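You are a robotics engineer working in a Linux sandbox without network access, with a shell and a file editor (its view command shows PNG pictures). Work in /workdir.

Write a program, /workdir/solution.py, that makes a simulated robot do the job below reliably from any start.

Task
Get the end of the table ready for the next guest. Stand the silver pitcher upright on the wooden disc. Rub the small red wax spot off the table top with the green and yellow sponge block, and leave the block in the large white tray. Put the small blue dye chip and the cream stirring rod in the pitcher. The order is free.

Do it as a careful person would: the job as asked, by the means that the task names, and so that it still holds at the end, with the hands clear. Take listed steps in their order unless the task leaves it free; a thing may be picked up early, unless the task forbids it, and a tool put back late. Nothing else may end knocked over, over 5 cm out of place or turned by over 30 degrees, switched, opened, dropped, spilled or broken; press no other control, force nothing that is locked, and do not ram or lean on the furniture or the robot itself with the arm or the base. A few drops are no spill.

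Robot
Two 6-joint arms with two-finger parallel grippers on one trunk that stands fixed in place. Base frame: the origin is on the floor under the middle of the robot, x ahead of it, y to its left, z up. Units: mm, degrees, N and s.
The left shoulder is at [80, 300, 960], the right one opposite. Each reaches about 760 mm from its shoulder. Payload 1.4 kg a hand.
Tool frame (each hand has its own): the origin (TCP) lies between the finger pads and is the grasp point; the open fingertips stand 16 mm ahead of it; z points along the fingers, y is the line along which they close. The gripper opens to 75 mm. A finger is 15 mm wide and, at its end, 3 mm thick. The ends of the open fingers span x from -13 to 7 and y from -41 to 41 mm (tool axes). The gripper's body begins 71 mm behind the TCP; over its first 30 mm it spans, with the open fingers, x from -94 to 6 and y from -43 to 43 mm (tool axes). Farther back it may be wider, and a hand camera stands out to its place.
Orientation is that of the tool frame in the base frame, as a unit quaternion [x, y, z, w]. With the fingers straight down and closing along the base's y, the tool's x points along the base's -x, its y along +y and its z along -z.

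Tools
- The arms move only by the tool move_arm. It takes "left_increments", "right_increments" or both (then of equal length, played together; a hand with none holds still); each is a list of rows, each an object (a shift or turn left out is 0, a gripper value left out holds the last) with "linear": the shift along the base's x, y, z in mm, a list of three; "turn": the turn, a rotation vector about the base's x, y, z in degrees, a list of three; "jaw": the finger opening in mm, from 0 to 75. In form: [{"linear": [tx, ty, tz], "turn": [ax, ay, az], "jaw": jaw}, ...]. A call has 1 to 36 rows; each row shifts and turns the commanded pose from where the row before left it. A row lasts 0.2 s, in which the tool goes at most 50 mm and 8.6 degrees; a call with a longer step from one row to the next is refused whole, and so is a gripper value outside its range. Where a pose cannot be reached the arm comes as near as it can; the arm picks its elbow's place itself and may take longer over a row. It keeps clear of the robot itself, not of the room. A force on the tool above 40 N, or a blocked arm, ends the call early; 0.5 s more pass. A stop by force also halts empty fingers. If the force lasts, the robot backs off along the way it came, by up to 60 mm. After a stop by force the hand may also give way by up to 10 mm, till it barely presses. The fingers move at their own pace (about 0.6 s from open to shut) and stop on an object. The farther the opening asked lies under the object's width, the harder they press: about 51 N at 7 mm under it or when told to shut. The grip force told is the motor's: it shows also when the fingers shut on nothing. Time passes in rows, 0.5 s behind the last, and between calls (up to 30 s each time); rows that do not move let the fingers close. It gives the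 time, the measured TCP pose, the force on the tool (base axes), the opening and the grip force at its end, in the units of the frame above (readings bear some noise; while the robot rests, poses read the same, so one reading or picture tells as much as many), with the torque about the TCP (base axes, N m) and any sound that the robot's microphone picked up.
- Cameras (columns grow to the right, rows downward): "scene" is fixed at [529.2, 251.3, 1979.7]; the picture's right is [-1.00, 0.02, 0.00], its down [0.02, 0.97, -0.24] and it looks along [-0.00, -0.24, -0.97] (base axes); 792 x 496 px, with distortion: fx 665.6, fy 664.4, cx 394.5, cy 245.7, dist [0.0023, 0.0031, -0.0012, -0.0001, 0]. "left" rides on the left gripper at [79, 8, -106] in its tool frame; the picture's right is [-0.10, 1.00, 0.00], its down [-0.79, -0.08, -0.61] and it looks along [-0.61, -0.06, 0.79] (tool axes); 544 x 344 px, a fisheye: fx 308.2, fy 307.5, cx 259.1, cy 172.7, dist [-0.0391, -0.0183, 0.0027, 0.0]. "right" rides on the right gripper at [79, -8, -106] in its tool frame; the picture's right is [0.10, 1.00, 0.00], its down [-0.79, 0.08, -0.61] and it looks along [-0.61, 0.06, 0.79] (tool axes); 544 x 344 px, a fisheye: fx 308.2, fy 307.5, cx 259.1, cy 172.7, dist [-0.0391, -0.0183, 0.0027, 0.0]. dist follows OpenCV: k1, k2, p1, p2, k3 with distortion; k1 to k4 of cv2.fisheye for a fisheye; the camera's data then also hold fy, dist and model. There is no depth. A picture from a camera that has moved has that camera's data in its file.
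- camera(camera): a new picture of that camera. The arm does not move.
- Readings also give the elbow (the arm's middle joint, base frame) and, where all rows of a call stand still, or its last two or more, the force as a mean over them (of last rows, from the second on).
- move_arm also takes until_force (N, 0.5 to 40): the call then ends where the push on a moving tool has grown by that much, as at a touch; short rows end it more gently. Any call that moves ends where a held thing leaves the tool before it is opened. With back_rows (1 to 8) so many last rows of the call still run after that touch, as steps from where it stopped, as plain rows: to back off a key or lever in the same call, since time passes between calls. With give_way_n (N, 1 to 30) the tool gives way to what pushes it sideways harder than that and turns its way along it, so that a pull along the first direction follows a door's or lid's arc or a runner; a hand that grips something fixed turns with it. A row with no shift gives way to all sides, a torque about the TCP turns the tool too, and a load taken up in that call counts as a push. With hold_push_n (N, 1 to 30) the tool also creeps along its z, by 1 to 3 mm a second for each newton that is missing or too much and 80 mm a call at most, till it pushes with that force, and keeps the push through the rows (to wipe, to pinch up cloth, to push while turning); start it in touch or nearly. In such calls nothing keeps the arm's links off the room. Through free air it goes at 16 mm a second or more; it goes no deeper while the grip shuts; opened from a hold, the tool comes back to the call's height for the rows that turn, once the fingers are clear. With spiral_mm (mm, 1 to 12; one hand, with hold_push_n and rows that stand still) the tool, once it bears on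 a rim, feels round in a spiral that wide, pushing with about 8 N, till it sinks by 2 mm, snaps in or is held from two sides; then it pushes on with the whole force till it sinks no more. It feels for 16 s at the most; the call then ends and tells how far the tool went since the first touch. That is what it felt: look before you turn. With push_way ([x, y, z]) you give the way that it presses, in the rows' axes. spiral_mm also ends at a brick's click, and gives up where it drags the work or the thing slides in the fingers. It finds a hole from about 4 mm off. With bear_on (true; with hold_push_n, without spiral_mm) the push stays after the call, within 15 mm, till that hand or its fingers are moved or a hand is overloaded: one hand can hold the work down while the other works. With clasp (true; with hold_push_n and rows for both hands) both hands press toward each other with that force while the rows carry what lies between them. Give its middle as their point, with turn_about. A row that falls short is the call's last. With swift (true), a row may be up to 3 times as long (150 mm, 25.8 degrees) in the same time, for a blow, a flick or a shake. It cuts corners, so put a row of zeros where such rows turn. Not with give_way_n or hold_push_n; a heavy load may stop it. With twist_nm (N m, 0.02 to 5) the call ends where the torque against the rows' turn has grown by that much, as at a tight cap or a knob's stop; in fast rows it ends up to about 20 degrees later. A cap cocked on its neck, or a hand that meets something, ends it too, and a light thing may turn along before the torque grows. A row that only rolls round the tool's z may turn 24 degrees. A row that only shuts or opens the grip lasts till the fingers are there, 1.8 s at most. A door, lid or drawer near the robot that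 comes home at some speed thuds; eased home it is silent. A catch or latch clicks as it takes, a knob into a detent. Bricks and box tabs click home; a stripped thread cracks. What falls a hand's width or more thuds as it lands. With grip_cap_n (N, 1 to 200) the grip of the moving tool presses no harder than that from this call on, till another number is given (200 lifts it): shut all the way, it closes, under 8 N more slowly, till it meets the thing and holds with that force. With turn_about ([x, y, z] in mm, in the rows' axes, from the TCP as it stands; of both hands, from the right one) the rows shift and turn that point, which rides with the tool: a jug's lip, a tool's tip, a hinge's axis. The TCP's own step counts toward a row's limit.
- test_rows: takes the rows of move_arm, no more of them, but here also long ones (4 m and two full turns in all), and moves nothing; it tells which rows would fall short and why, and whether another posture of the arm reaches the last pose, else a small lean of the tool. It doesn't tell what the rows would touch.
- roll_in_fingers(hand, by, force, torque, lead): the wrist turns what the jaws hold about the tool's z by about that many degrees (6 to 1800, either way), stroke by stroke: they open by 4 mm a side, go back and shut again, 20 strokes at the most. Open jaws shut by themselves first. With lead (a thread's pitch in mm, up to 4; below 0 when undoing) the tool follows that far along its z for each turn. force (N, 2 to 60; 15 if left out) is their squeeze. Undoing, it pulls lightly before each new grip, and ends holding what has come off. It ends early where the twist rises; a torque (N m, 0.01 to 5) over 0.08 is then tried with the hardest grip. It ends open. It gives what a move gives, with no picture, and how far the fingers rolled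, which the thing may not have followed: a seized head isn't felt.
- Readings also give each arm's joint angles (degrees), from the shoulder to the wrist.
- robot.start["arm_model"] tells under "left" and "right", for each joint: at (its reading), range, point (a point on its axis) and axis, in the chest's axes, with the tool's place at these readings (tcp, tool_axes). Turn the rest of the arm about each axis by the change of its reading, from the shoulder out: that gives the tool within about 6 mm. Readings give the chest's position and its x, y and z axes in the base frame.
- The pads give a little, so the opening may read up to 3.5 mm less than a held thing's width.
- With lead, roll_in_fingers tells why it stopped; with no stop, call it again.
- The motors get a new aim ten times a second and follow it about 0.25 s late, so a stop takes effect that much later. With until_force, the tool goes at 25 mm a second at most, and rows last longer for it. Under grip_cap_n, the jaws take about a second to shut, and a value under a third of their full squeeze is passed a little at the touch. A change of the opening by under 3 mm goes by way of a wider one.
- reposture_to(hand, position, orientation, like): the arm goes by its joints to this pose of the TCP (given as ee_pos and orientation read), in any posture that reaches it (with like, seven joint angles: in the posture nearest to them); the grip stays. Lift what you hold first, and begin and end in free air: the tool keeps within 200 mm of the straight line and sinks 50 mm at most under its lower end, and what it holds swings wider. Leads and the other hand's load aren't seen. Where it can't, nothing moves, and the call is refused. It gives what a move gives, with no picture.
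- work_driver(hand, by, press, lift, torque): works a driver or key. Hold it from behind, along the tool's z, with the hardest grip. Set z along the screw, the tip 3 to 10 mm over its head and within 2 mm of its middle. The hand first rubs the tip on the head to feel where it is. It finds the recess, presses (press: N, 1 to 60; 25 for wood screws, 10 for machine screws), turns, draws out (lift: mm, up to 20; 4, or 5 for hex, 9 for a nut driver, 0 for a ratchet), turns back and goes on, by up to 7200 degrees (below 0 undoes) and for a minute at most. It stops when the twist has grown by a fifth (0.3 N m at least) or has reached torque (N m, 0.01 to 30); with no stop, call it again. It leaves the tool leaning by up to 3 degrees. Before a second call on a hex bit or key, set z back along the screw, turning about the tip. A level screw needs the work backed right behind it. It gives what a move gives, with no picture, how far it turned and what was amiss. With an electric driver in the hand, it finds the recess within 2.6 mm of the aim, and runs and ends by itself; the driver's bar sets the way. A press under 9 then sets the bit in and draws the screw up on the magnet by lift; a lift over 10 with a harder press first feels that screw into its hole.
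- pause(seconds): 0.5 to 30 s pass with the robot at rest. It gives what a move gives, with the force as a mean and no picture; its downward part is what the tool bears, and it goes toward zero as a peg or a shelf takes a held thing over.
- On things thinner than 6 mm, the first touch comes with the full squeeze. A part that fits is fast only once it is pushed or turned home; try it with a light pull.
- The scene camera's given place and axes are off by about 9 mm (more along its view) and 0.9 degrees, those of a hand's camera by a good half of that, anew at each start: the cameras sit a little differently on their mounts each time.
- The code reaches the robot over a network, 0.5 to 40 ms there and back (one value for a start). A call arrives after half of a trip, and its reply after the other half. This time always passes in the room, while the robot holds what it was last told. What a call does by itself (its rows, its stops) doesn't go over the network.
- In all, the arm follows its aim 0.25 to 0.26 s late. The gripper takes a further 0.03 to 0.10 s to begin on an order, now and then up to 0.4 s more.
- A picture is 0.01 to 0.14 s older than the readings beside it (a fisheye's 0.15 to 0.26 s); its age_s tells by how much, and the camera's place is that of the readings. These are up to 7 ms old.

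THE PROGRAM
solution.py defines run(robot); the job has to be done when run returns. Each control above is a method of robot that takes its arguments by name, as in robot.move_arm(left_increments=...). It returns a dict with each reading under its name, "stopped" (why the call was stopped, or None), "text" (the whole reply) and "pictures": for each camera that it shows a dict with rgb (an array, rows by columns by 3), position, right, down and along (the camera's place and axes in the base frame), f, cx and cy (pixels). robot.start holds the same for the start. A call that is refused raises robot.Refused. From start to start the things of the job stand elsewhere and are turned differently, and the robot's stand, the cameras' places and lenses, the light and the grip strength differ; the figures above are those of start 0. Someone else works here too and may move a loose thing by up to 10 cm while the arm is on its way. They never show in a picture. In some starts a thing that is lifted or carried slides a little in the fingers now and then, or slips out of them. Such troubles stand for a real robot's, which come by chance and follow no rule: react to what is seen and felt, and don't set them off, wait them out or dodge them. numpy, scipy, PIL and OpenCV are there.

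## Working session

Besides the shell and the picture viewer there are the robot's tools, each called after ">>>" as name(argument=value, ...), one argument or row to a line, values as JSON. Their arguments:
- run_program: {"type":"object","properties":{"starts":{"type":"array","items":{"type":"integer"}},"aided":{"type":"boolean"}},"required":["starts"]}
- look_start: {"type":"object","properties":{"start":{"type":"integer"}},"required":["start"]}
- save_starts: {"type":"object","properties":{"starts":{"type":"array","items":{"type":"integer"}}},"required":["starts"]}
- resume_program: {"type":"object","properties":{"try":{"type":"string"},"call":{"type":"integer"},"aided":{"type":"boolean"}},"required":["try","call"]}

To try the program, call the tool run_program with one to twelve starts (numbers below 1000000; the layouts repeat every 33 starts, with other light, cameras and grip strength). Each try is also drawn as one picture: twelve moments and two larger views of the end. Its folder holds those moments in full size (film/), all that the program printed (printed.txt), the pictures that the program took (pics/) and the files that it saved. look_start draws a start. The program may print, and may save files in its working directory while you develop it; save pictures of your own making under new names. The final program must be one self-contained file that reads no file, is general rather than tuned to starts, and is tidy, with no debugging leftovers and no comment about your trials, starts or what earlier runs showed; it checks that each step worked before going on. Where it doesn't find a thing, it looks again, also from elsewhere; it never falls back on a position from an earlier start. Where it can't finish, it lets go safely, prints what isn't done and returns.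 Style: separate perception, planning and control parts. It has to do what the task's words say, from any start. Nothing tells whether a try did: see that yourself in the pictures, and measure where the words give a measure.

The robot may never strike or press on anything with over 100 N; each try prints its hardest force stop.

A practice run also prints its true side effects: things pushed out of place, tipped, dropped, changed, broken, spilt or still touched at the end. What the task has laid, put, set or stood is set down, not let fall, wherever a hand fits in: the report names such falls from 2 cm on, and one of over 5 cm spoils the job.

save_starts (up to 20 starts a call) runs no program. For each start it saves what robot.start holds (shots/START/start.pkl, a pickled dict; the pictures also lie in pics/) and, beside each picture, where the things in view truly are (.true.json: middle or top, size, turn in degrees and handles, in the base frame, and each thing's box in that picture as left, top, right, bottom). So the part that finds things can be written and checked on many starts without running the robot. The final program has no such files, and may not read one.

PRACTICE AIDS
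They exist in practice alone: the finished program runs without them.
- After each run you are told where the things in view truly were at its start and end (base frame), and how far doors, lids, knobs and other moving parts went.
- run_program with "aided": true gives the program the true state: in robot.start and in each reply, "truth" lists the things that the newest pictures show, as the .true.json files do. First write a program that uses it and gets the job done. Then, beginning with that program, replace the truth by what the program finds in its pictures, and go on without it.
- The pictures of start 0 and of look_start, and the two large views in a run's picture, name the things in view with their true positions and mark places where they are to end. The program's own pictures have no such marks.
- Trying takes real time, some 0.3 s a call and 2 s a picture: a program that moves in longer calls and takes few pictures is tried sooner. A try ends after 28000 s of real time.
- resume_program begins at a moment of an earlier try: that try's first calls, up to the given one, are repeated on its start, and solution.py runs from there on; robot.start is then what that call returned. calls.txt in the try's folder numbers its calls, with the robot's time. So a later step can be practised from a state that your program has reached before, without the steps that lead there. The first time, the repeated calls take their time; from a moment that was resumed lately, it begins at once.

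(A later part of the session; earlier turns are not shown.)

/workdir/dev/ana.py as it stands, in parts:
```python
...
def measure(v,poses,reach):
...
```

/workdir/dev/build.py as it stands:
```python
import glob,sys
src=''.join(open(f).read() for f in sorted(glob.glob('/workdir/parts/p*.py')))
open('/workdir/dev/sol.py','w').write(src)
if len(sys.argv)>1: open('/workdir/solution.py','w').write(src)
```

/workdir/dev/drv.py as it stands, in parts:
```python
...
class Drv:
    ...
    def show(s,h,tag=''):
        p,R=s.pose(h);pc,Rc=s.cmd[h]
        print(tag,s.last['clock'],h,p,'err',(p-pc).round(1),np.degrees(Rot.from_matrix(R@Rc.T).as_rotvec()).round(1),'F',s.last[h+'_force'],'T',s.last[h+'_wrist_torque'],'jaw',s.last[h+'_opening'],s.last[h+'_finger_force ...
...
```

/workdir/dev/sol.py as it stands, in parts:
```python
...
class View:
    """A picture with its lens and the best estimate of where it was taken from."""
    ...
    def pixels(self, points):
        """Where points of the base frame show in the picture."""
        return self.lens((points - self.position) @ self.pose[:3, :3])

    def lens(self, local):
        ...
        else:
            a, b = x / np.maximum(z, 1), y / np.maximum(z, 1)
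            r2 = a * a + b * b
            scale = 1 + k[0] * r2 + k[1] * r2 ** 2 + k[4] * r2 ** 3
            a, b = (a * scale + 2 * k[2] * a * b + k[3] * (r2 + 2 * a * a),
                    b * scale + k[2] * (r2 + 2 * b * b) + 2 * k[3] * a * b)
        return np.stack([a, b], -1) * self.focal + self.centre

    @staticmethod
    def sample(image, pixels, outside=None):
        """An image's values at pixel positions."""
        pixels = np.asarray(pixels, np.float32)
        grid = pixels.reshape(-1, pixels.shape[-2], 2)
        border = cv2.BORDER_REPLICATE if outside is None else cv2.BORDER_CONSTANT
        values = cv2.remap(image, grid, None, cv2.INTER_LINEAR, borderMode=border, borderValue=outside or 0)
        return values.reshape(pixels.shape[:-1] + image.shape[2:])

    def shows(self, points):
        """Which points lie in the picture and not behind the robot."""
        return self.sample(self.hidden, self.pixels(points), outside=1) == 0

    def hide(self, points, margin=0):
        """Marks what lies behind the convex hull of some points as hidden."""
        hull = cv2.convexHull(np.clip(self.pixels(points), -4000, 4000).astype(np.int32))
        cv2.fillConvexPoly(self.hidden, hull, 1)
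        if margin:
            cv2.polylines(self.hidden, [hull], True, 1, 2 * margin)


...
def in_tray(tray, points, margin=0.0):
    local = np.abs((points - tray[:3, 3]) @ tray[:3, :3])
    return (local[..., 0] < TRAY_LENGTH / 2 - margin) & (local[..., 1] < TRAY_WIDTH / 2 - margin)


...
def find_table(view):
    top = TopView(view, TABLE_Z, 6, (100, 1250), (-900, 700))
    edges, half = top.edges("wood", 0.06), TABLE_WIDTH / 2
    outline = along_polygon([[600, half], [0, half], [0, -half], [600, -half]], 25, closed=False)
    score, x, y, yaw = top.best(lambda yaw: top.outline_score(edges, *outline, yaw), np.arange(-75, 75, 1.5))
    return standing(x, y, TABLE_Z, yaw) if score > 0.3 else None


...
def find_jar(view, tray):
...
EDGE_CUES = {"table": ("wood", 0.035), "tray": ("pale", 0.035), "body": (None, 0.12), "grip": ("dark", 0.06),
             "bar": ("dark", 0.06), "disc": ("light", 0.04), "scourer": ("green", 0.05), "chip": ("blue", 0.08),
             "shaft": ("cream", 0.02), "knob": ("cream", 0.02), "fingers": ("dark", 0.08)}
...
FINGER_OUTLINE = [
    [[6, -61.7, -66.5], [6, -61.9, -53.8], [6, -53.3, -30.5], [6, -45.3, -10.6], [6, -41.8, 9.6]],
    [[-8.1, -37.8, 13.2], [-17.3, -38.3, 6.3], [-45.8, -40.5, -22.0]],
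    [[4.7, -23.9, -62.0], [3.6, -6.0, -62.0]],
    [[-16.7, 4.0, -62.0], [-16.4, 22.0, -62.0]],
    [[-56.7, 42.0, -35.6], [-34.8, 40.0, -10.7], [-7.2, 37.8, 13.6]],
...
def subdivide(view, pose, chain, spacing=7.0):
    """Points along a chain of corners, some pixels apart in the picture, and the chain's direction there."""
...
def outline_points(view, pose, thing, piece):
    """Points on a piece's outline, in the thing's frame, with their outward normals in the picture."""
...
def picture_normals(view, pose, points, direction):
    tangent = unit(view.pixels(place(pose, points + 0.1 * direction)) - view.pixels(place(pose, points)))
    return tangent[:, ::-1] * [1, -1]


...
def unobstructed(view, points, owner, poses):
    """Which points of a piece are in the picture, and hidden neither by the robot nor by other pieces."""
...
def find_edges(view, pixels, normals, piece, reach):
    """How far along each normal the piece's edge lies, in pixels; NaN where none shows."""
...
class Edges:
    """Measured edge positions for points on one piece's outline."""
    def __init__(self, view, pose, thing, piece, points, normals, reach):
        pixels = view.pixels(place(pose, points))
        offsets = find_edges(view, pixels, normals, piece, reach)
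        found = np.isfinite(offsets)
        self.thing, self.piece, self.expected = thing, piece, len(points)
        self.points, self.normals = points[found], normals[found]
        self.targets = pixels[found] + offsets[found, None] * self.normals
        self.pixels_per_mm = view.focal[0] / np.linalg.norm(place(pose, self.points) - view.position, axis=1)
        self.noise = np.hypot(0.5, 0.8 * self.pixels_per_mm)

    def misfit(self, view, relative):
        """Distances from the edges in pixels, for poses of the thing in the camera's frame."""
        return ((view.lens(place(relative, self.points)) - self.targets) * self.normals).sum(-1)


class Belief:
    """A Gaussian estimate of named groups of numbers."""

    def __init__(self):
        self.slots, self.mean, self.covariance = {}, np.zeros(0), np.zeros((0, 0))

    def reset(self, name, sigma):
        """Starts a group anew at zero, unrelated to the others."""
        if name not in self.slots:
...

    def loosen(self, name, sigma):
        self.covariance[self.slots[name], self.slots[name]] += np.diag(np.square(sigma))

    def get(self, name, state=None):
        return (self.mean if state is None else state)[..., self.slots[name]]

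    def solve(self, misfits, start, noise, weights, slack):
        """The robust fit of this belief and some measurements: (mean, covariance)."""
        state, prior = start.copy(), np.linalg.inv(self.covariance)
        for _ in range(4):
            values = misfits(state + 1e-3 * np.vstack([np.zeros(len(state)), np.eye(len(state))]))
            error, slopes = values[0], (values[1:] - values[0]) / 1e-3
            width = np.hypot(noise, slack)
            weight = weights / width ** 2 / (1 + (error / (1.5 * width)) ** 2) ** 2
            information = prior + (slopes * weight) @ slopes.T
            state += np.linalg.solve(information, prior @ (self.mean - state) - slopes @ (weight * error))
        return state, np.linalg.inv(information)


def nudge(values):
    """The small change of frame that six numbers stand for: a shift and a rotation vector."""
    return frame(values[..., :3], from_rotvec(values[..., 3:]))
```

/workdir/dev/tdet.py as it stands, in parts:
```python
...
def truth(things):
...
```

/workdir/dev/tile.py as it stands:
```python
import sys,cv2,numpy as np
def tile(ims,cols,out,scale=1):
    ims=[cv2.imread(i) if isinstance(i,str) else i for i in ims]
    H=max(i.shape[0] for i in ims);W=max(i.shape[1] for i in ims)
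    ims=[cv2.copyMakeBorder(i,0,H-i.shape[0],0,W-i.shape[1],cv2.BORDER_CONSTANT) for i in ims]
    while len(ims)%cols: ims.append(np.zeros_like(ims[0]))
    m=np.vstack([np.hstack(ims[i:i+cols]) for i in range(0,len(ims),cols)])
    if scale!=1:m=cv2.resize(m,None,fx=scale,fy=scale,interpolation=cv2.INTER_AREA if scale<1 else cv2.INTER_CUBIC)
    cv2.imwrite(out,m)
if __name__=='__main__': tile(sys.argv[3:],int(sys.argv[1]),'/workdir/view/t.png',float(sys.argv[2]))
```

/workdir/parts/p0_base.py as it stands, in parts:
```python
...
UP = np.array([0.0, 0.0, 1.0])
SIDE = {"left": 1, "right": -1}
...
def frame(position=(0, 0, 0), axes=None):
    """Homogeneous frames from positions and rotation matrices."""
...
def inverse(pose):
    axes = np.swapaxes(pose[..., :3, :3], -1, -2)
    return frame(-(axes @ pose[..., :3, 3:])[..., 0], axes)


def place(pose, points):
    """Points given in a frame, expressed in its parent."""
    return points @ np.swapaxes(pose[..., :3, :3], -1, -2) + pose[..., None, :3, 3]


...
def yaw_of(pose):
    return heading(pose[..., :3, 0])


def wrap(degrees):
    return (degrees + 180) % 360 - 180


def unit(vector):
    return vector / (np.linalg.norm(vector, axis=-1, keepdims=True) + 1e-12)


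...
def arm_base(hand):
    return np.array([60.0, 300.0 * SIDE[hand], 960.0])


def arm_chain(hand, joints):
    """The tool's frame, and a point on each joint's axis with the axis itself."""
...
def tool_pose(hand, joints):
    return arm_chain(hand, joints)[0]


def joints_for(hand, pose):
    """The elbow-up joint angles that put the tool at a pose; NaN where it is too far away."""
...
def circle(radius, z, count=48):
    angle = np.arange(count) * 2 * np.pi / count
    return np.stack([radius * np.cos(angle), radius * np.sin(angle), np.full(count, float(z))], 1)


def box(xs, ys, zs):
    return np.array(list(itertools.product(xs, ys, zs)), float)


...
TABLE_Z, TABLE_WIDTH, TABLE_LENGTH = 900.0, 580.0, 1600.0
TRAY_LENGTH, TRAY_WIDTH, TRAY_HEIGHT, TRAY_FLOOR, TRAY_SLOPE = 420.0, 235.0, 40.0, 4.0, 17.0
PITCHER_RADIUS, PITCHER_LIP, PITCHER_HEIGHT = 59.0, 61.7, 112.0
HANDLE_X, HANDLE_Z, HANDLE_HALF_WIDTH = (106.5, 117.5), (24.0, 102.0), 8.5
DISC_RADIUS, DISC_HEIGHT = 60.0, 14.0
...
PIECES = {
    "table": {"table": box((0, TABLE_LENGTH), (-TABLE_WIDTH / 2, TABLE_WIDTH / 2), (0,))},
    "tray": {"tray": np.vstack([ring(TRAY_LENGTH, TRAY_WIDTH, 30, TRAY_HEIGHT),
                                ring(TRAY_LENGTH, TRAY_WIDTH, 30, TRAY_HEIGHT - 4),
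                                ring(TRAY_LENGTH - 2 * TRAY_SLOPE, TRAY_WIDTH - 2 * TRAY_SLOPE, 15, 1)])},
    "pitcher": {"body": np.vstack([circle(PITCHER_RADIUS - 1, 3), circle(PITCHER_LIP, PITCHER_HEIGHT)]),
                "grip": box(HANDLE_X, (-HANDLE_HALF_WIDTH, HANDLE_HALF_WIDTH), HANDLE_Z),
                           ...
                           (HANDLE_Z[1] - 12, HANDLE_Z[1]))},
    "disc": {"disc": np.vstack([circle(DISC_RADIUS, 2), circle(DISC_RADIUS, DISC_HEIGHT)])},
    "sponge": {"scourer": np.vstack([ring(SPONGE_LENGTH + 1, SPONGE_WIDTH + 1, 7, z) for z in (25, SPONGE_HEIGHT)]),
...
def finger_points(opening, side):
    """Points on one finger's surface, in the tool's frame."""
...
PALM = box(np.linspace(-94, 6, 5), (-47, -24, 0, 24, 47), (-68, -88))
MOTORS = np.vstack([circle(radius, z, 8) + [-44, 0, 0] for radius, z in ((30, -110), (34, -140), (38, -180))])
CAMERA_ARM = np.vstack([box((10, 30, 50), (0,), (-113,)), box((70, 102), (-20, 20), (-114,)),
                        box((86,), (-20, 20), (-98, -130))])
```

```bash
cd /workdir; python3 - <<'E'
import re
s=open('parts/p0_base.py').read()
s=s.replace("PITCHER_RADIUS, PITCHER_LIP, PITCHER_HEIGHT = 59.0, 61.7, 112.0","PITCHER_RADIUS, PITCHER_LIP, PITCHER_HEIGHT = 59.5, 62.0, 112.0")
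s=s.replace("(106.5, 117.5), (24.0, 102.0), 8.5","(106.5, 117.5), (23.0, 100.5), 8.5")
s=s.replace("circle(PITCHER_RADIUS - 1, 3)","circle(PITCHER_RADIUS, 3)")
s=s.replace("circle(DISC_RADIUS, 2)","circle(DISC_RADIUS, 3)")
s=s.replace("= 420.0, 235.0, 40.0, 4.0, 17.0","= 422.0, 236.0, 40.0, 4.0, 17.0")
open('parts/p0_base.py','w').write(s)
s=open('parts/p2_fit.py').read()
s=s.replace('''class Belief:''','''def outline_edges(view, poses, reaches):
    """The edges found for all pieces of some things."""
    found = []
    for thing, reach in reaches.items():
        for piece in PIECES[thing]:
            if piece in EDGE_CUES:
                points, normals = outline_points(view, poses[thing], thing, piece)
                clear = unobstructed(view, place(poses[thing], points), (thing, piece), poses) if len(points) else []
                if np.sum(clear) >= 3:
                    found.append(Edges(view, poses[thing], thing, piece, points[clear], normals[clear], reach))
    return found


def finger_edges(view, hand, tool, reach):
    """The edges found for a hand's open fingers in the picture of its own camera."""
    chains = [np.array(c, float) if hand == "right" else np.multiply(c, [1, -1, 1])[::-1] for c in FINGER_OUTLINE]
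    points, direction = (np.vstack(part) for part in zip(*(subdivide(view, tool, chain, 8) for chain in chains)))
    return [Edges(view, tool, hand, "fingers", points, picture_normals(view, tool, points, direction), reach)]


class Belief:''')
s=s.replace('''    def misfit(self, view, relative):''','''    def misfit(self, view, relative):''')
s=s.replace('''        self.noise = np.hypot(0.5, 0.8 * self.pixels_per_mm)
''','''        self.noise = np.hypot(0.5, 0.8 * self.pixels_per_mm)
        self.slack = np.full(len(self.points), (reach - 3) / 3)
        self.weight = np.full(len(self.points), 15 / max(15, len(self.points)))
''')
s=s.replace('''    def solve(self, misfits, start, noise, weights, slack):
        """The robust fit of this belief and some measurements: (mean, covariance)."""
        state, prior = start.copy(), np.linalg.inv(self.covariance)
        for _ in range(4):
            values = misfits(state + 1e-3 * np.vstack([np.zeros(len(state)), np.eye(len(state))]))
            error, slopes = values[0], (values[1:] - values[0]) / 1e-3
            width = np.hypot(noise, slack)
            weight = weights / width ** 2 / (1 + (error / (1.5 * width)) ** 2) ** 2
''','''    @staticmethod
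    def linearise(function, state):
        """A function's values at a state, and their slopes along each of the state's numbers."""
        values = function(state + 1e-3 * np.vstack([np.zeros(len(state)), np.eye(len(state))]))
        return values[0], (values[1:] - values[0]) / 1e-3

    def spread(self, function):
        """The standard deviations of a function's values."""
        slopes = self.linearise(function, self.mean)[1]
        return np.sqrt(np.einsum("i...,ij,j...->...", slopes, self.covariance, slopes, optimize=True))

    def solve(self, misfits, start, width, weights):
        """The robust fit of this belief and some measurements: (mean, covariance)."""
        state, prior = start.copy(), np.linalg.inv(self.covariance)
        for _ in range(4):
            error, slopes = self.linearise(misfits, state)
            weight = weights / width ** 2 / (1 + (error / (1.5 * width)) ** 2) ** 2
''')
open('parts/p2_fit.py','w').write(s)
E
cat > parts/p3_world.py <<'E'


# What a picture is worth: how far off each group of numbers may be at first (shifts in mm, turns in degrees).
SCENE_SIGMA = (7, 7, 14, 0.7, 0.7, 0.7)
JOINT_SIGMA = (0.6, 2.0, 2.5, 2.5, 1.6, 3.0)
BASE_SIGMA = (3, 3, 3, 0.35, 0.35, 0.35)
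MOUNT_SIGMA = (4, 4, 4, 0.4, 0.4, 0.4)
WOBBLE_SIGMA = (1.2, 1.2, 1.2, 0.3, 0.3, 0.3)

# The joints' play in degrees, and how far they bend per N m; the links' masses in kg.
JOINT_PLAY = np.array([0.2, 0.1, 0.1, 0.2, 0.2, 0.44])
JOINT_GIVE = np.array([0.0, 0.07, 0.05, 0.9, 1.1, 2.0])
LINK_MASSES = (1.3, 0.9, 0.45, 0.35, 0.6)
PITCHER_MASS = 0.3


def resting(shift, yaw):
    """The uncertainty of a thing that stands on a known level."""
    return shift, shift, 0.3, 0.05, 0.05, yaw


def arm_spheres(hand, joints):
    """Centres and radii of spheres that cover an arm from its shoulder to its wrist."""
    points = arm_chain(hand, joints)[1]
    shares = np.linspace(0, 1, 7)[:, None]
    links = [points[..., None, i, :] * (1 - shares) + points[..., None, i + 1, :] * shares for i in (1, 2)]
    return (np.concatenate(links + [points[..., 3:5, :]], -2),
            np.concatenate([np.full(7, 48.0), np.linspace(60, 40, 7), [42.0, 42.0]]))


class World:
    """What is known of the cameras, the arms and the things; every picture refines all of it."""

    def __init__(self, readings):
        self.belief = Belief()
        self.belief.reset("scene", SCENE_SIGMA)
        for hand in SIDE:
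            for group, sigma in (("joints", JOINT_SIGMA), ("base", BASE_SIGMA), ("mount", MOUNT_SIGMA),
                                 ("wobble", WOBBLE_SIGMA)):
                self.belief.reset((hand, group), sigma)
        self.anchors, self.holders, self.joints = {}, {}, {}
        self.play = {hand: np.zeros(6) for hand in SIDE}
        self.read(readings)
        self.mounts = {hand: inverse(self.told[hand]) @ View(readings["pictures"][hand]).given for hand in SIDE}

    # ---- the arms

    def read(self, readings):
        """Takes in a reply of the robot."""
        self.readings = readings
        self.told = {hand: frame(readings[hand + "_ee_pos"],
                                 Rotation.from_quat(readings[hand + "_orientation"]).as_matrix()) for hand in SIDE}
        for hand in SIDE:
            joints = np.delete(readings[hand + "_joint angles"], 2)
            step = joints - self.joints.get(hand, joints)
            self.joints[hand] = joints
            self.play[hand] = np.clip(self.play[hand] + step, -JOINT_PLAY, JOINT_PLAY)
            kept = np.exp(-np.abs(step).max() / 25)
            self.belief.fade((hand, "wobble"), kept, WOBBLE_SIGMA)

    def opening(self, hand):
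        return self.readings[hand + "_opening"]

    def force(self, hand):
        return np.array(self.readings[hand + "_force"])

    def bending(self, hand, joints):
        """How far the arm's weight and its load bend the joints beyond their readings."""
        tool, points, axes = arm_chain(hand, joints)
        middles = [(points[..., i, :] + points[..., i + 1, :]) / 2 for i in (1, 2, 3, 4)]
        loads = list(zip(LINK_MASSES, middles + [place(tool, np.array([[-40.0, 0, -90]]))[..., 0, :]], range(1, 6)))
        if self.holders.get("pitcher") == hand:
            loads.append((PITCHER_MASS, (tool @ self.anchors["pitcher"])[..., :3, :] @ [0, 0, 50, 1], 5))
        torque = 0
        for mass, middle, last in loads:
            moment = (np.cross(middle[..., None, :] - points, -9.81e-3 * mass * UP) * axes).sum(-1)
            torque = torque + moment * (np.arange(6) <= last)
        return JOINT_GIVE * torque

    def arm_frame(self, hand, state=None):
        base = frame(arm_base(hand))
        return base @ nudge(self.belief.get((hand, "base"), state)) @ inverse(base)

    def tool_at(self, hand, joints, state=None):
        """The tool's true pose at some joint readings."""
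        true = joints + self.bending(hand, joints) + self.belief.get((hand, "joints"), state)
        return self.arm_frame(hand, state) @ tool_pose(hand, true)

    def joints_to(self, hand, pose):
        """The joint readings at which the tool truly has a pose; NaN where it is out of reach."""
        true = joints_for(hand, inverse(self.arm_frame(hand)) @ pose)
        joints = true - self.belief.get((hand, "joints"))
        return joints - self.bending(hand, joints)

    def tool(self, hand, state=None):
        """The tool's true pose now."""
        return self.tool_at(hand, self.joints[hand] - self.play[hand], state) @ \
            nudge(self.belief.get((hand, "wobble"), state))

    # ---- the things

    def pose(self, thing, state=None):
        pose = self.anchors[thing] @ nudge(self.belief.get(thing, state))
        return self.tool(self.holders[thing], state) @ pose if thing in self.holders else pose

    def poses(self):
        return {thing: self.pose(thing) for thing in self.anchors}

    def put(self, thing, pose, sigma, holder=None):
        """Starts a thing's estimate anew, standing somewhere or riding in a hand."""
        self.forget(thing)
        self.anchors[thing] = inverse(self.tool(holder)) @ pose if holder else pose
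        self.belief.reset(thing, sigma)
        if holder:
            self.holders[thing] = holder

    def forget(self, thing):
        self.anchors.pop(thing, None)
        self.holders.pop(thing, None)

    def held(self, hand):
        return next((thing for thing, holder in self.holders.items() if holder == hand), None)

    def support_z(self, point):
        """The height of what a thing would stand on at a place."""
        if "tray" in self.anchors and in_tray(self.pose("tray"), point):
            return TABLE_Z + TRAY_FLOOR
        if "disc" in self.anchors and np.linalg.norm(point[:2] - self.pose("disc")[:2, 3]) < DISC_RADIUS:
            return TABLE_Z + DISC_HEIGHT
        return TABLE_Z

    # ---- the pictures

    def camera_pose(self, camera, view, state=None):
        if camera == "scene":
            return view.given @ nudge(self.belief.get("scene", state))
        return self.tool(camera, state) @ self.mounts[camera] @ nudge(self.belief.get((camera, "mount"), state))

    def view(self, camera, picture):
        """A picture placed by the present estimate, with the robot marked in it."""
        view = View(picture)
        view.camera, view.support = camera, {}
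        view.pose = self.camera_pose(camera, view)
        for hand in SIDE if camera == "scene" else [camera]:
            tool, margin = self.tool(hand), 4
            for side in (1, -1):
                points = finger_points(self.opening(hand), side)
                view.hide(place(tool, points[points[:, 2] >= -10]), margin - 1)
                view.hide(place(tool, points[points[:, 2] <= -10]), margin)
            view.hide(place(tool, box((-94, 6), (-62, 62), (-62, -70))), margin)
            if camera == "scene":
                view.hide(place(tool, np.vstack([PALM, MOTORS])), margin)
                view.hide(place(tool, CAMERA_ARM), margin)
                centres, radii = arm_spheres(hand, self.joints[hand])
                discs = centres[:, None] + radii[:, None, None] * circle(1.0, 0, 12)
                for pair in zip(discs, discs[1:]):
                    view.hide(np.vstack(pair), margin)
        if camera != "scene":
            view.hidden[int(0.885 * len(view.hidden)):] = 1
            view.hidden[view.rgb.max(2) < 4] = 1
        return view

    def fit_mount(self, hand, picture):
        """Finds how a hand's camera sits on its mount, from the open fingers in its picture."""
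        view = self.view(hand, picture)
        self.fit(view, lambda state, share: finger_edges(view, hand, self.tool(hand, state), max(3, 24 * share)),
                 lambda name, state: self.tool(hand, state))

    def fit(self, view, measure, pose_of):
        """Fits the belief to edges that are sought ever closer to where they are expected."""
        state, edges, covariance = self.belief.mean, [], self.belief.covariance

        def misfits(states):
            to_camera = inverse(self.camera_pose(view.camera, view, states))
            relative = {name: to_camera @ pose_of(name, states) for name in {e.thing for e in edges}}
            return np.concatenate([e.misfit(view, relative[e.thing]) for e in edges], -1)

        for share in (1, 0.65, 0.4, 0.22, 0.1, 0):
            view.pose = self.camera_pose(view.camera, view, state)
            edges = measure(state, share)
            if not sum(len(e.points) for e in edges):
                return
            state, covariance = self.belief.solve(misfits, state,
                                                  np.concatenate([np.hypot(e.noise, e.slack) for e in edges]),
                                                  np.concatenate([e.weight for e in edges]))
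        self.belief.mean, self.belief.covariance = state, covariance
        view.pose = self.camera_pose(view.camera, view)

    def track(self, view):
        """Refines the belief by a picture; view.support tells how much of each outline was found."""
        poses, before = self.poses(), (self.belief.mean, self.belief.covariance)
        reaches = {thing: self.doubt_in_pixels(view, thing) for thing in poses if thing != "jar"}
        for _ in range(2):
            self.belief.mean, self.belief.covariance = before
            self.fit(view, lambda state, share: outline_edges(
                view, {thing: self.pose(thing, state) for thing in poses},
                {thing: int(max(3, reach * share)) for thing, reach in reaches.items()}), self.pose)
            view.support = self.support(view)
            absent = [thing for thing in reaches if self.is_absent(view, thing)]
            if not absent:
                break
            reaches = {thing: reach for thing, reach in reaches.items() if thing not in absent}
        return view

    def doubt_in_pixels(self, view, thing):
        """How far from its expected place in a picture a thing's outline may show."""
        corners = np.vstack(list(PIECES[thing].values())) if thing != "table" else box((0, 300), (-200, 200), (0,))
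        corners = corners[np.linspace(0, len(corners) - 1, 8).astype(int)]
        ahead = unit(place(self.pose(thing), corners) - view.position) @ view.pose[:3, 2] > 0.5
        spread = self.belief.spread(lambda state: view.lens(place(
            inverse(self.camera_pose(view.camera, view, state)) @ self.pose(thing, state), corners)))
        return np.clip(3 * np.median(spread.max(1)[ahead]) if ahead.any() else 20, 6, 40)

    def support(self, view):
        """For each thing: how many points of its outline fit the picture, and how many should show."""
        poses, counts = self.poses(), {}
        for edges in outline_edges(view, poses, {thing: 4 for thing in poses}):
            fitting = np.abs(edges.misfit(view, inverse(view.pose) @ poses[edges.thing])) < 1 + 1.5 * edges.noise
            counts[edges.thing] = counts.get(edges.thing, 0) + np.array([fitting.sum(), edges.expected])
        return counts

    @staticmethod
    def is_absent(view, thing):
        fitting, expected = view.support.get(thing, (0, 0))
        return expected >= 8 and fitting < 0.35 * expected

    @staticmethod
    def is_present(view, thing):
        fitting, expected = view.support.get(thing, (0, 0))
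        return fitting >= 8 and fitting >= 0.5 * expected

    def search(self, view, thing):
        """Searches a whole picture for a thing, and starts its estimate anew if it lies elsewhere."""
        if thing == "table":
            found = find_table(view)
        elif thing == "jar":
            found = find_jar(view, self.pose("tray")) if "tray" in self.anchors else None
        elif thing in ("pitcher", "sponge", "chip"):
            found = FINDERS[thing](view, self.pose("table"), self.support_z)
        else:
            found = FINDERS[thing](view, self.pose("table"))
        if found is not None:
            self.put(thing, found, resting(6, {"table": 1.5, "tray": 2, "chip": 15}.get(thing, 4)))
        return found is not None


FINDERS = {"tray": find_tray, "disc": find_disc, "pitcher": find_pitcher, "sponge": find_sponge,
           "chip": find_chip, "rod": find_rod}
E
python3 - <<'E'
s=open('/workdir/parts/p2_fit.py').read()
s=s.replace('''    def loosen(self, name, sigma):
        self.covariance[self.slots[name], self.slots[name]] += np.diag(np.square(sigma))
''','''    def loosen(self, name, sigma):
        self.covariance[self.slots[name], self.slots[name]] += np.diag(np.square(sigma))

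    def fade(self, name, kept, sigma):
        """Lets a group drift toward zero with the given spread, keeping a share of what was known."""
        slot = self.slots[name]
        self.mean[slot] *= kept
        self.covariance[slot] *= kept
        self.covariance[:, slot] *= kept
        self.loosen(name, np.multiply(sigma, np.sqrt(1 - kept ** 2)))
''')
open('/workdir/parts/p2_fit.py','w').write(s)
E
python3 dev/build.py
cat > dev/dbg.py <<'E'
import sys,pickle,time;sys.path.insert(0,'/workdir/dev')
from sol import *
from tdet import truth
from tile import tile
np.set_printoptions(precision=1,suppress=True,linewidth=190)
def overlay(W,v,k=1.5):
    im=cv2.resize(v.rgb[:,:,::-1],None,fx=k,fy=k,interpolation=cv2.INTER_CUBIC)
    hid=cv2.resize(v.hidden,im.shape[1::-1]);im[hid>0]=im[hid>0]*.8+[40,0,0]
    poses=W.poses()
    for th,pose in poses.items():
        for pc in PIECES[th]:
            if pc=='foam':continue
            p,n=outline_points(v,pose,th,pc)
            if not len(p):continue
            ok=unobstructed(v,place(pose,p),(th,pc),poses);px=v.pixels(place(pose,p))
            off=find_edges(v,px,n,pc,4) if pc in EDGE_CUES else np.full(len(p),np.nan)
            for u,o,f in zip(px,ok,off):
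                if o: cv2.circle(im,tuple(((u+.5)*k).astype(int)),1,(0,255,0) if abs(f)<2 else (0,0,255),-1)
    return im
def sup(v): return ' '.join(f'{k[:4]} {a}/{b}' for k,(a,b) in v.support.items())
E
cat > dev/t_track.py <<'E'
from dbg import *
for run in sys.argv[1:]:
    D=pickle.load(open(f'runs/{run}/log.pkl','rb'));T=truth(D['start']['truth'])
    W=World(D['start'])
    for h in SIDE: W.fit_mount(h,D['start']['pictures'][h]);print(W.belief.get((h,'mount')))
    for i,e in enumerate(D['log']):
        t0=time.process_time()
        W.read(e['read']);v=W.view(e['cam'],e['pic'])
        if i==0:
            for th in ('table','tray','disc','pitcher','jar','sponge','chip','rod'): W.search(v,th)
        h=e['cam']
        if h in SIDE: b={k:inverse(W.tool(h))@W.pose(k) for k in('chip','sponge','disc')}
        W.track(v)
        if h in SIDE: pre=[np.linalg.norm((inverse(W.tool(h))@W.pose(k))[:3,3]-b[k][:3,3]) for k in b]
        print(h[0],sup(v),'| innov',np.array(pre) if h in SIDE else '','%.1fs'%(time.process_time()-t0))
        if i==0: cv2.imwrite('view/t.png',overlay(W,v))
    print({k:(W.pose(k)[:2,3]-T[k][:2,3],round(float(wrap(yaw_of(W.pose(k))-yaw_of(T[k]))))) for k in T if k in W.anchors})
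    for h in SIDE: print(W.belief.get((h,'joints')),W.belief.get((h,'base')),W.belief.get((h,'mount')))
E
python3 dev/t_track.py 007_start5 007_start18
```

```text
[-8.8 -1.2 -7.4  0.  -0.2  0.1]
[ 0.8  3.6 -1.7 -0.1  0.  -0.1]
s tabl 98/102 tray 37/70 disc 38/38 pitc 50/53 spon 36/36 chip 16/16 rod 34/50 | innov  3.3s
r tabl 43/55 tray 8/9 disc 22/33 pitc 29/37 chip 9/10 rod 27/40 | innov [18.6 18.3 33.4] 1.2s
r tabl 23/37 tray 29/38 disc 22/26 pitc 31/35 chip 34/34 rod 26/45 | innov [6.1 8.6 8.5] 1.1s
r tabl 41/50 tray 34/37 disc 23/30 pitc 21/32 rod 43/54 | innov [5.4 3.2 6.5] 1.1s
r tabl 37/50 tray 18/34 disc 19/30 pitc 21/30 chip 38/41 rod 33/49 | innov [ 6.8  3.2 11.1] 1.1s
r tabl 36/38 tray 27/38 disc 16/30 pitc 23/31 spon 10/10 chip 27/28 rod 25/48 | innov [7.3 7.2 9.2] 1.3s
r tabl 24/27 tray 14/23 disc 26/34 pitc 53/62 spon 5/5 | innov [3.2 3.  4.9] 1.2s
r tabl 25/65 tray 6/10 disc 27/35 pitc 29/33 chip 13/14 rod 20/23 | innov [2.1 2.7 2.2] 1.2s
r tabl 27/28 tray 21/28 disc 26/33 pitc 33/42 chip 31/31 | innov [3.5 3.  5.7] 1.1s
r tabl 34/54 tray 33/45 disc 10/20 pitc 38/50 chip 25/25 rod 33/48 | innov [7.  5.4 8.5] 1.5s
r tabl 30/50 tray 18/21 disc 24/28 pitc 44/59 chip 37/37 rod 12/16 | innov [2.9 3.2 4.2] 1.4s
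r tabl 22/45 tray 24/30 disc 11/18 pitc 32/46 spon 19/19 chip 21/21 rod 14/41 | innov [2.  2.3 2.7] 2.6s
r tabl 28/46 tray 28/30 disc 14/19 pitc 35/44 chip 34/34 rod 20/56 | innov [3.5 3.5 4.1] 1.4s
r tabl 32/32 tray 34/44 disc 27/30 pitc 43/46 | innov [0.1 3.1 1.4] 1.3s
r tabl 22/66 tray 17/17 disc 24/27 pitc 8/9 chip 25/25 rod 5/6 | innov [0.7 2.2 1.5] 2.4s
l tabl 39/44 tray 31/39 disc 23/30 pitc 48/60 rod 40/52 | innov [22.6 25.1 24.4] 1.3s
l tabl 42/61 tray 18/19 pitc 14/19 spon 14/16 chip 35/35 rod 43/46 | innov [11.6 14.4 13. ] 1.1s
l tabl 47/68 tray 38/46 disc 28/33 pitc 53/69 chip 21/22 rod 48/55 | innov [4.7 6.7 9.1] 1.2s
l tabl 45/53 tray 30/37 disc 22/32 pitc 54/60 rod 32/55 | innov [6.4 6.6 6.9] 1.2s
l tabl 19/35 tray 23/26 disc 15/18 pitc 35/46 chip 31/31 rod 45/48 | innov [0.9 2.  1. ] 1.3s
l tabl 29/50 tray 33/48 disc 12/15 pitc 43/53 spon 11/12 rod 42/56 | innov [2.1 3.  2.8] 1.3s
l tabl 30/47 tray 18/29 disc 22/29 pitc 21/21 chip 33/33 rod 37/46 | innov [2.4 5.1 4.5] 1.4s
l tabl 43/46 tray 30/42 disc 22/28 pitc 44/54 spon 23/23 chip 19/20 | innov [3.7 5.7 5. ] 1.3s
l tabl 34/36 tray 29/38 disc 11/13 pitc 41/61 spon 26/26 chip 34/34 rod 19/20 | innov [1.1 1.8 3.5] 1.4s
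l tabl 30/34 tray 26/36 disc 18/26 pitc 44/52 spon 19/20 chip 18/18 rod 50/58 | innov [4.9 7.9 6.2] 1.2s
l tabl 30/38 tray 22/34 disc 17/28 pitc 46/54 spon 27/27 chip 31/31 rod 7/15 | innov [0.7 2.  2.6] 1.2s
l tabl 41/41 tray 15/24 pitc 8/12 spon 13/15 chip 4/4 | innov [3.2 3.4 3. ] 0.8s
l tabl 35/48 tray 38/49 disc 17/20 pitc 38/50 spon 7/8 chip 36/36 rod 30/31 | innov [2.6 4.7 4.2] 1.4s
l tabl 28/54 tray 34/37 disc 11/12 pitc 43/55 spon 33/33 chip 29/30 rod 43/60 | innov [3.  5.3 1.9] 1.4s
{'pitcher': (array([ 9.9, -0.2]), 0), 'disc': (array([8.9, 0.9]), 2), 'sponge': (array([11.1, -1.4]), -179), 'tray': (array([9.7, 1. ]), 0), 'chip': (array([ 9. , -1.9]), 179), 'rod': (array([ 7.1, -0.3]), 2), 'table': (array([11.8, 23.6]), 0)}
[ 0.2  0.1 -1.   1.7  1.8 -1.4] [10.7 -4.  -0.3 -0.1 -0.1 -0.1] [-8.8 -2.3 -7.5 -0.4 -0.2  0.1]
[ 0.3 -1.5  1.4 -5.6 -0.6  2.7] [-2.2 -6.   3.6 -0.5 -0.4  0.1] [ 1.3  3.4 -2.7 -0.1 -0.2 -0.1]
[-1.2  4.4 11.3 -0.1 -0.1 -0.1]
[-2.9 -0.6 -1.2  0.1 -0.2 -0.2]
s tabl 154/159 tray 44/90 disc 38/38 pitc 52/60 spon 19/34 chip 22/22 rod 36/54 | innov  5.3s
r tabl 59/80 tray 13/27 disc 16/30 spon 22/26 chip 24/25 rod 0/43 | innov [21.8  8.9 37.1] 2.7s
r tabl 52/64 tray 4/7 disc 19/31 spon 23/34 chip 29/30 rod 0/20 | innov [2.9 2.6 4.2] 2.0s
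r tabl 47/77 tray 7/17 spon 34/34 chip 26/26 rod 12/43 | innov [4.5 1.9 7.6] 2.5s
r tabl 37/38 tray 36/38 disc 19/27 pitc 47/61 spon 20/21 chip 34/34 rod 38/49 | innov [5.7 3.6 8.7] 1.5s
r tabl 37/47 tray 30/32 disc 16/27 pitc 31/44 spon 23/23 chip 31/31 rod 40/49 | innov [3.7 2.9 6. ] 1.6s
r tabl 28/42 tray 22/44 disc 12/21 pitc 15/18 spon 23/23 chip 29/30 | innov [0.6 1.6 1.4] 1.3s
r tabl 44/53 tray 16/16 disc 22/31 pitc 6/8 chip 34/34 rod 41/53 | innov [3.8 3.1 6.6] 1.4s
r tabl 42/73 tray 26/29 disc 17/28 pitc 34/40 spon 23/23 chip 34/34 rod 23/47 | innov [1.1 5.7 6.9] 1.7s
r tabl 67/74 tray 11/19 disc 16/31 spon 27/34 chip 26/26 rod 19/29 | innov [1.8 1.9 3.4] 1.4s
r tabl 60/79 tray 8/21 disc 7/17 spon 40/40 chip 15/24 rod 5/7 | innov [1.7 1.6 2.1] 1.5s
r tabl 37/46 tray 16/28 disc 10/17 spon 38/40 chip 24/26 rod 1/42 | innov [2.3 0.9 3.3] 2.5s
r tabl 32/35 tray 32/49 disc 19/36 spon 17/17 | innov [4.7 4.3 7.8] 1.1s
r tabl 42/59 tray 24/26 disc 16/30 pitc 7/12 spon 20/21 chip 13/25 rod 3/40 | innov [1.  2.2 5.3] 2.5s
r tabl 41/63 disc 19/20 chip 31/31 rod 18/54 | innov [5.4 3.2 7.9] 1.7s
l tabl 41/43 tray 30/41 pitc 29/47 spon 6/15 | innov [20.8 28.1 24.6] 1.1s
l tabl 1/56 tray 3/30 disc 9/32 pitc 5/48 chip 0/31 rod 0/3 | innov [0. 0. 0.] 1.4s
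l tabl 16/88 tray 18/31 disc 16/24 spon 1/19 chip 27/39 rod 23/48 | innov [4.3 3.8 8.9] 2.0s
l tabl 0/40 tray 0/16 disc 10/19 pitc 10/44 chip 0/39 | innov [2.2 1.9 4.5] 1.9s
l tabl 12/46 tray 12/29 disc 16/29 pitc 20/28 spon 14/25 chip 21/27 rod 11/11 | innov [10.2  6.8 13.9] 2.4s
l tabl 4/62 tray 27/38 disc 12/29 pitc 44/52 spon 13/31 chip 26/28 rod 19/21 | innov [ 8.6 10.5 11.6] 2.3s
l tabl 3/91 tray 28/37 disc 11/19 pitc 10/19 spon 0/33 chip 13/36 rod 29/51 | innov [4.7 4.4 5. ] 2.3s
l tabl 2/90 tray 0/8 disc 16/23 spon 1/34 chip 24/34 rod 18/49 | innov [0.8 2.2 1.8] 2.1s
l tabl 13/53 tray 16/35 disc 16/31 pitc 38/44 chip 28/31 rod 26/36 | innov [5.2 6.2 7.3] 2.5s
l tabl 19/68 tray 16/29 disc 13/27 pitc 28/34 spon 8/21 chip 30/30 rod 10/36 | innov [3.3 3.6 6.3] 2.4s
l tabl 12/34 tray 15/37 disc 11/27 pitc 12/17 spon 21/36 chip 23/30 | innov [4.4 3.  5.6] 1.2s
l tabl 26/41 disc 22/30 rod 33/50 | innov [4.8 5.2 4.7] 1.1s
l tabl 14/55 tray 14/25 disc 10/27 pitc 13/19 spon 17/26 chip 23/25 rod 32/50 | innov [1.4 1.6 1.3] 2.2s
l tabl 8/80 tray 16/35 disc 19/28 spon 5/16 chip 28/34 rod 36/56 | innov [4.2 4.8 4.4] 2.3s
{'pitcher': (array([-5.1, -3.3]), -1), 'disc': (array([-2.1, -3.3]), 0), 'sponge': (array([-4.5, -1.6]), 179), 'tray': (array([-1.5, -1.5]), 180), 'chip': (array([-2.5, -2.4]), 180), 'rod': (array([-1.3, -2.4]), 1), 'table': (array([15.8, 13. ]), 0), 'jar': (array([-5.2, -5. ]), 0)}
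[-0.1  0.2 -0.6 -0.1  1.3  0.8] [ 3.2 -6.2 -6.5 -0.3 -0.3  0. ] [-1.2  4.4 11.6  0.1 -0.1 -0.1]
[ 0.1 -1.6  1.3 -2.4  1.   0.5] [-7.1  1.2  0.6 -0.  -0.1  0. ] [-2.2  1.  -1.8  0.8 -0.5 -0.4]
```

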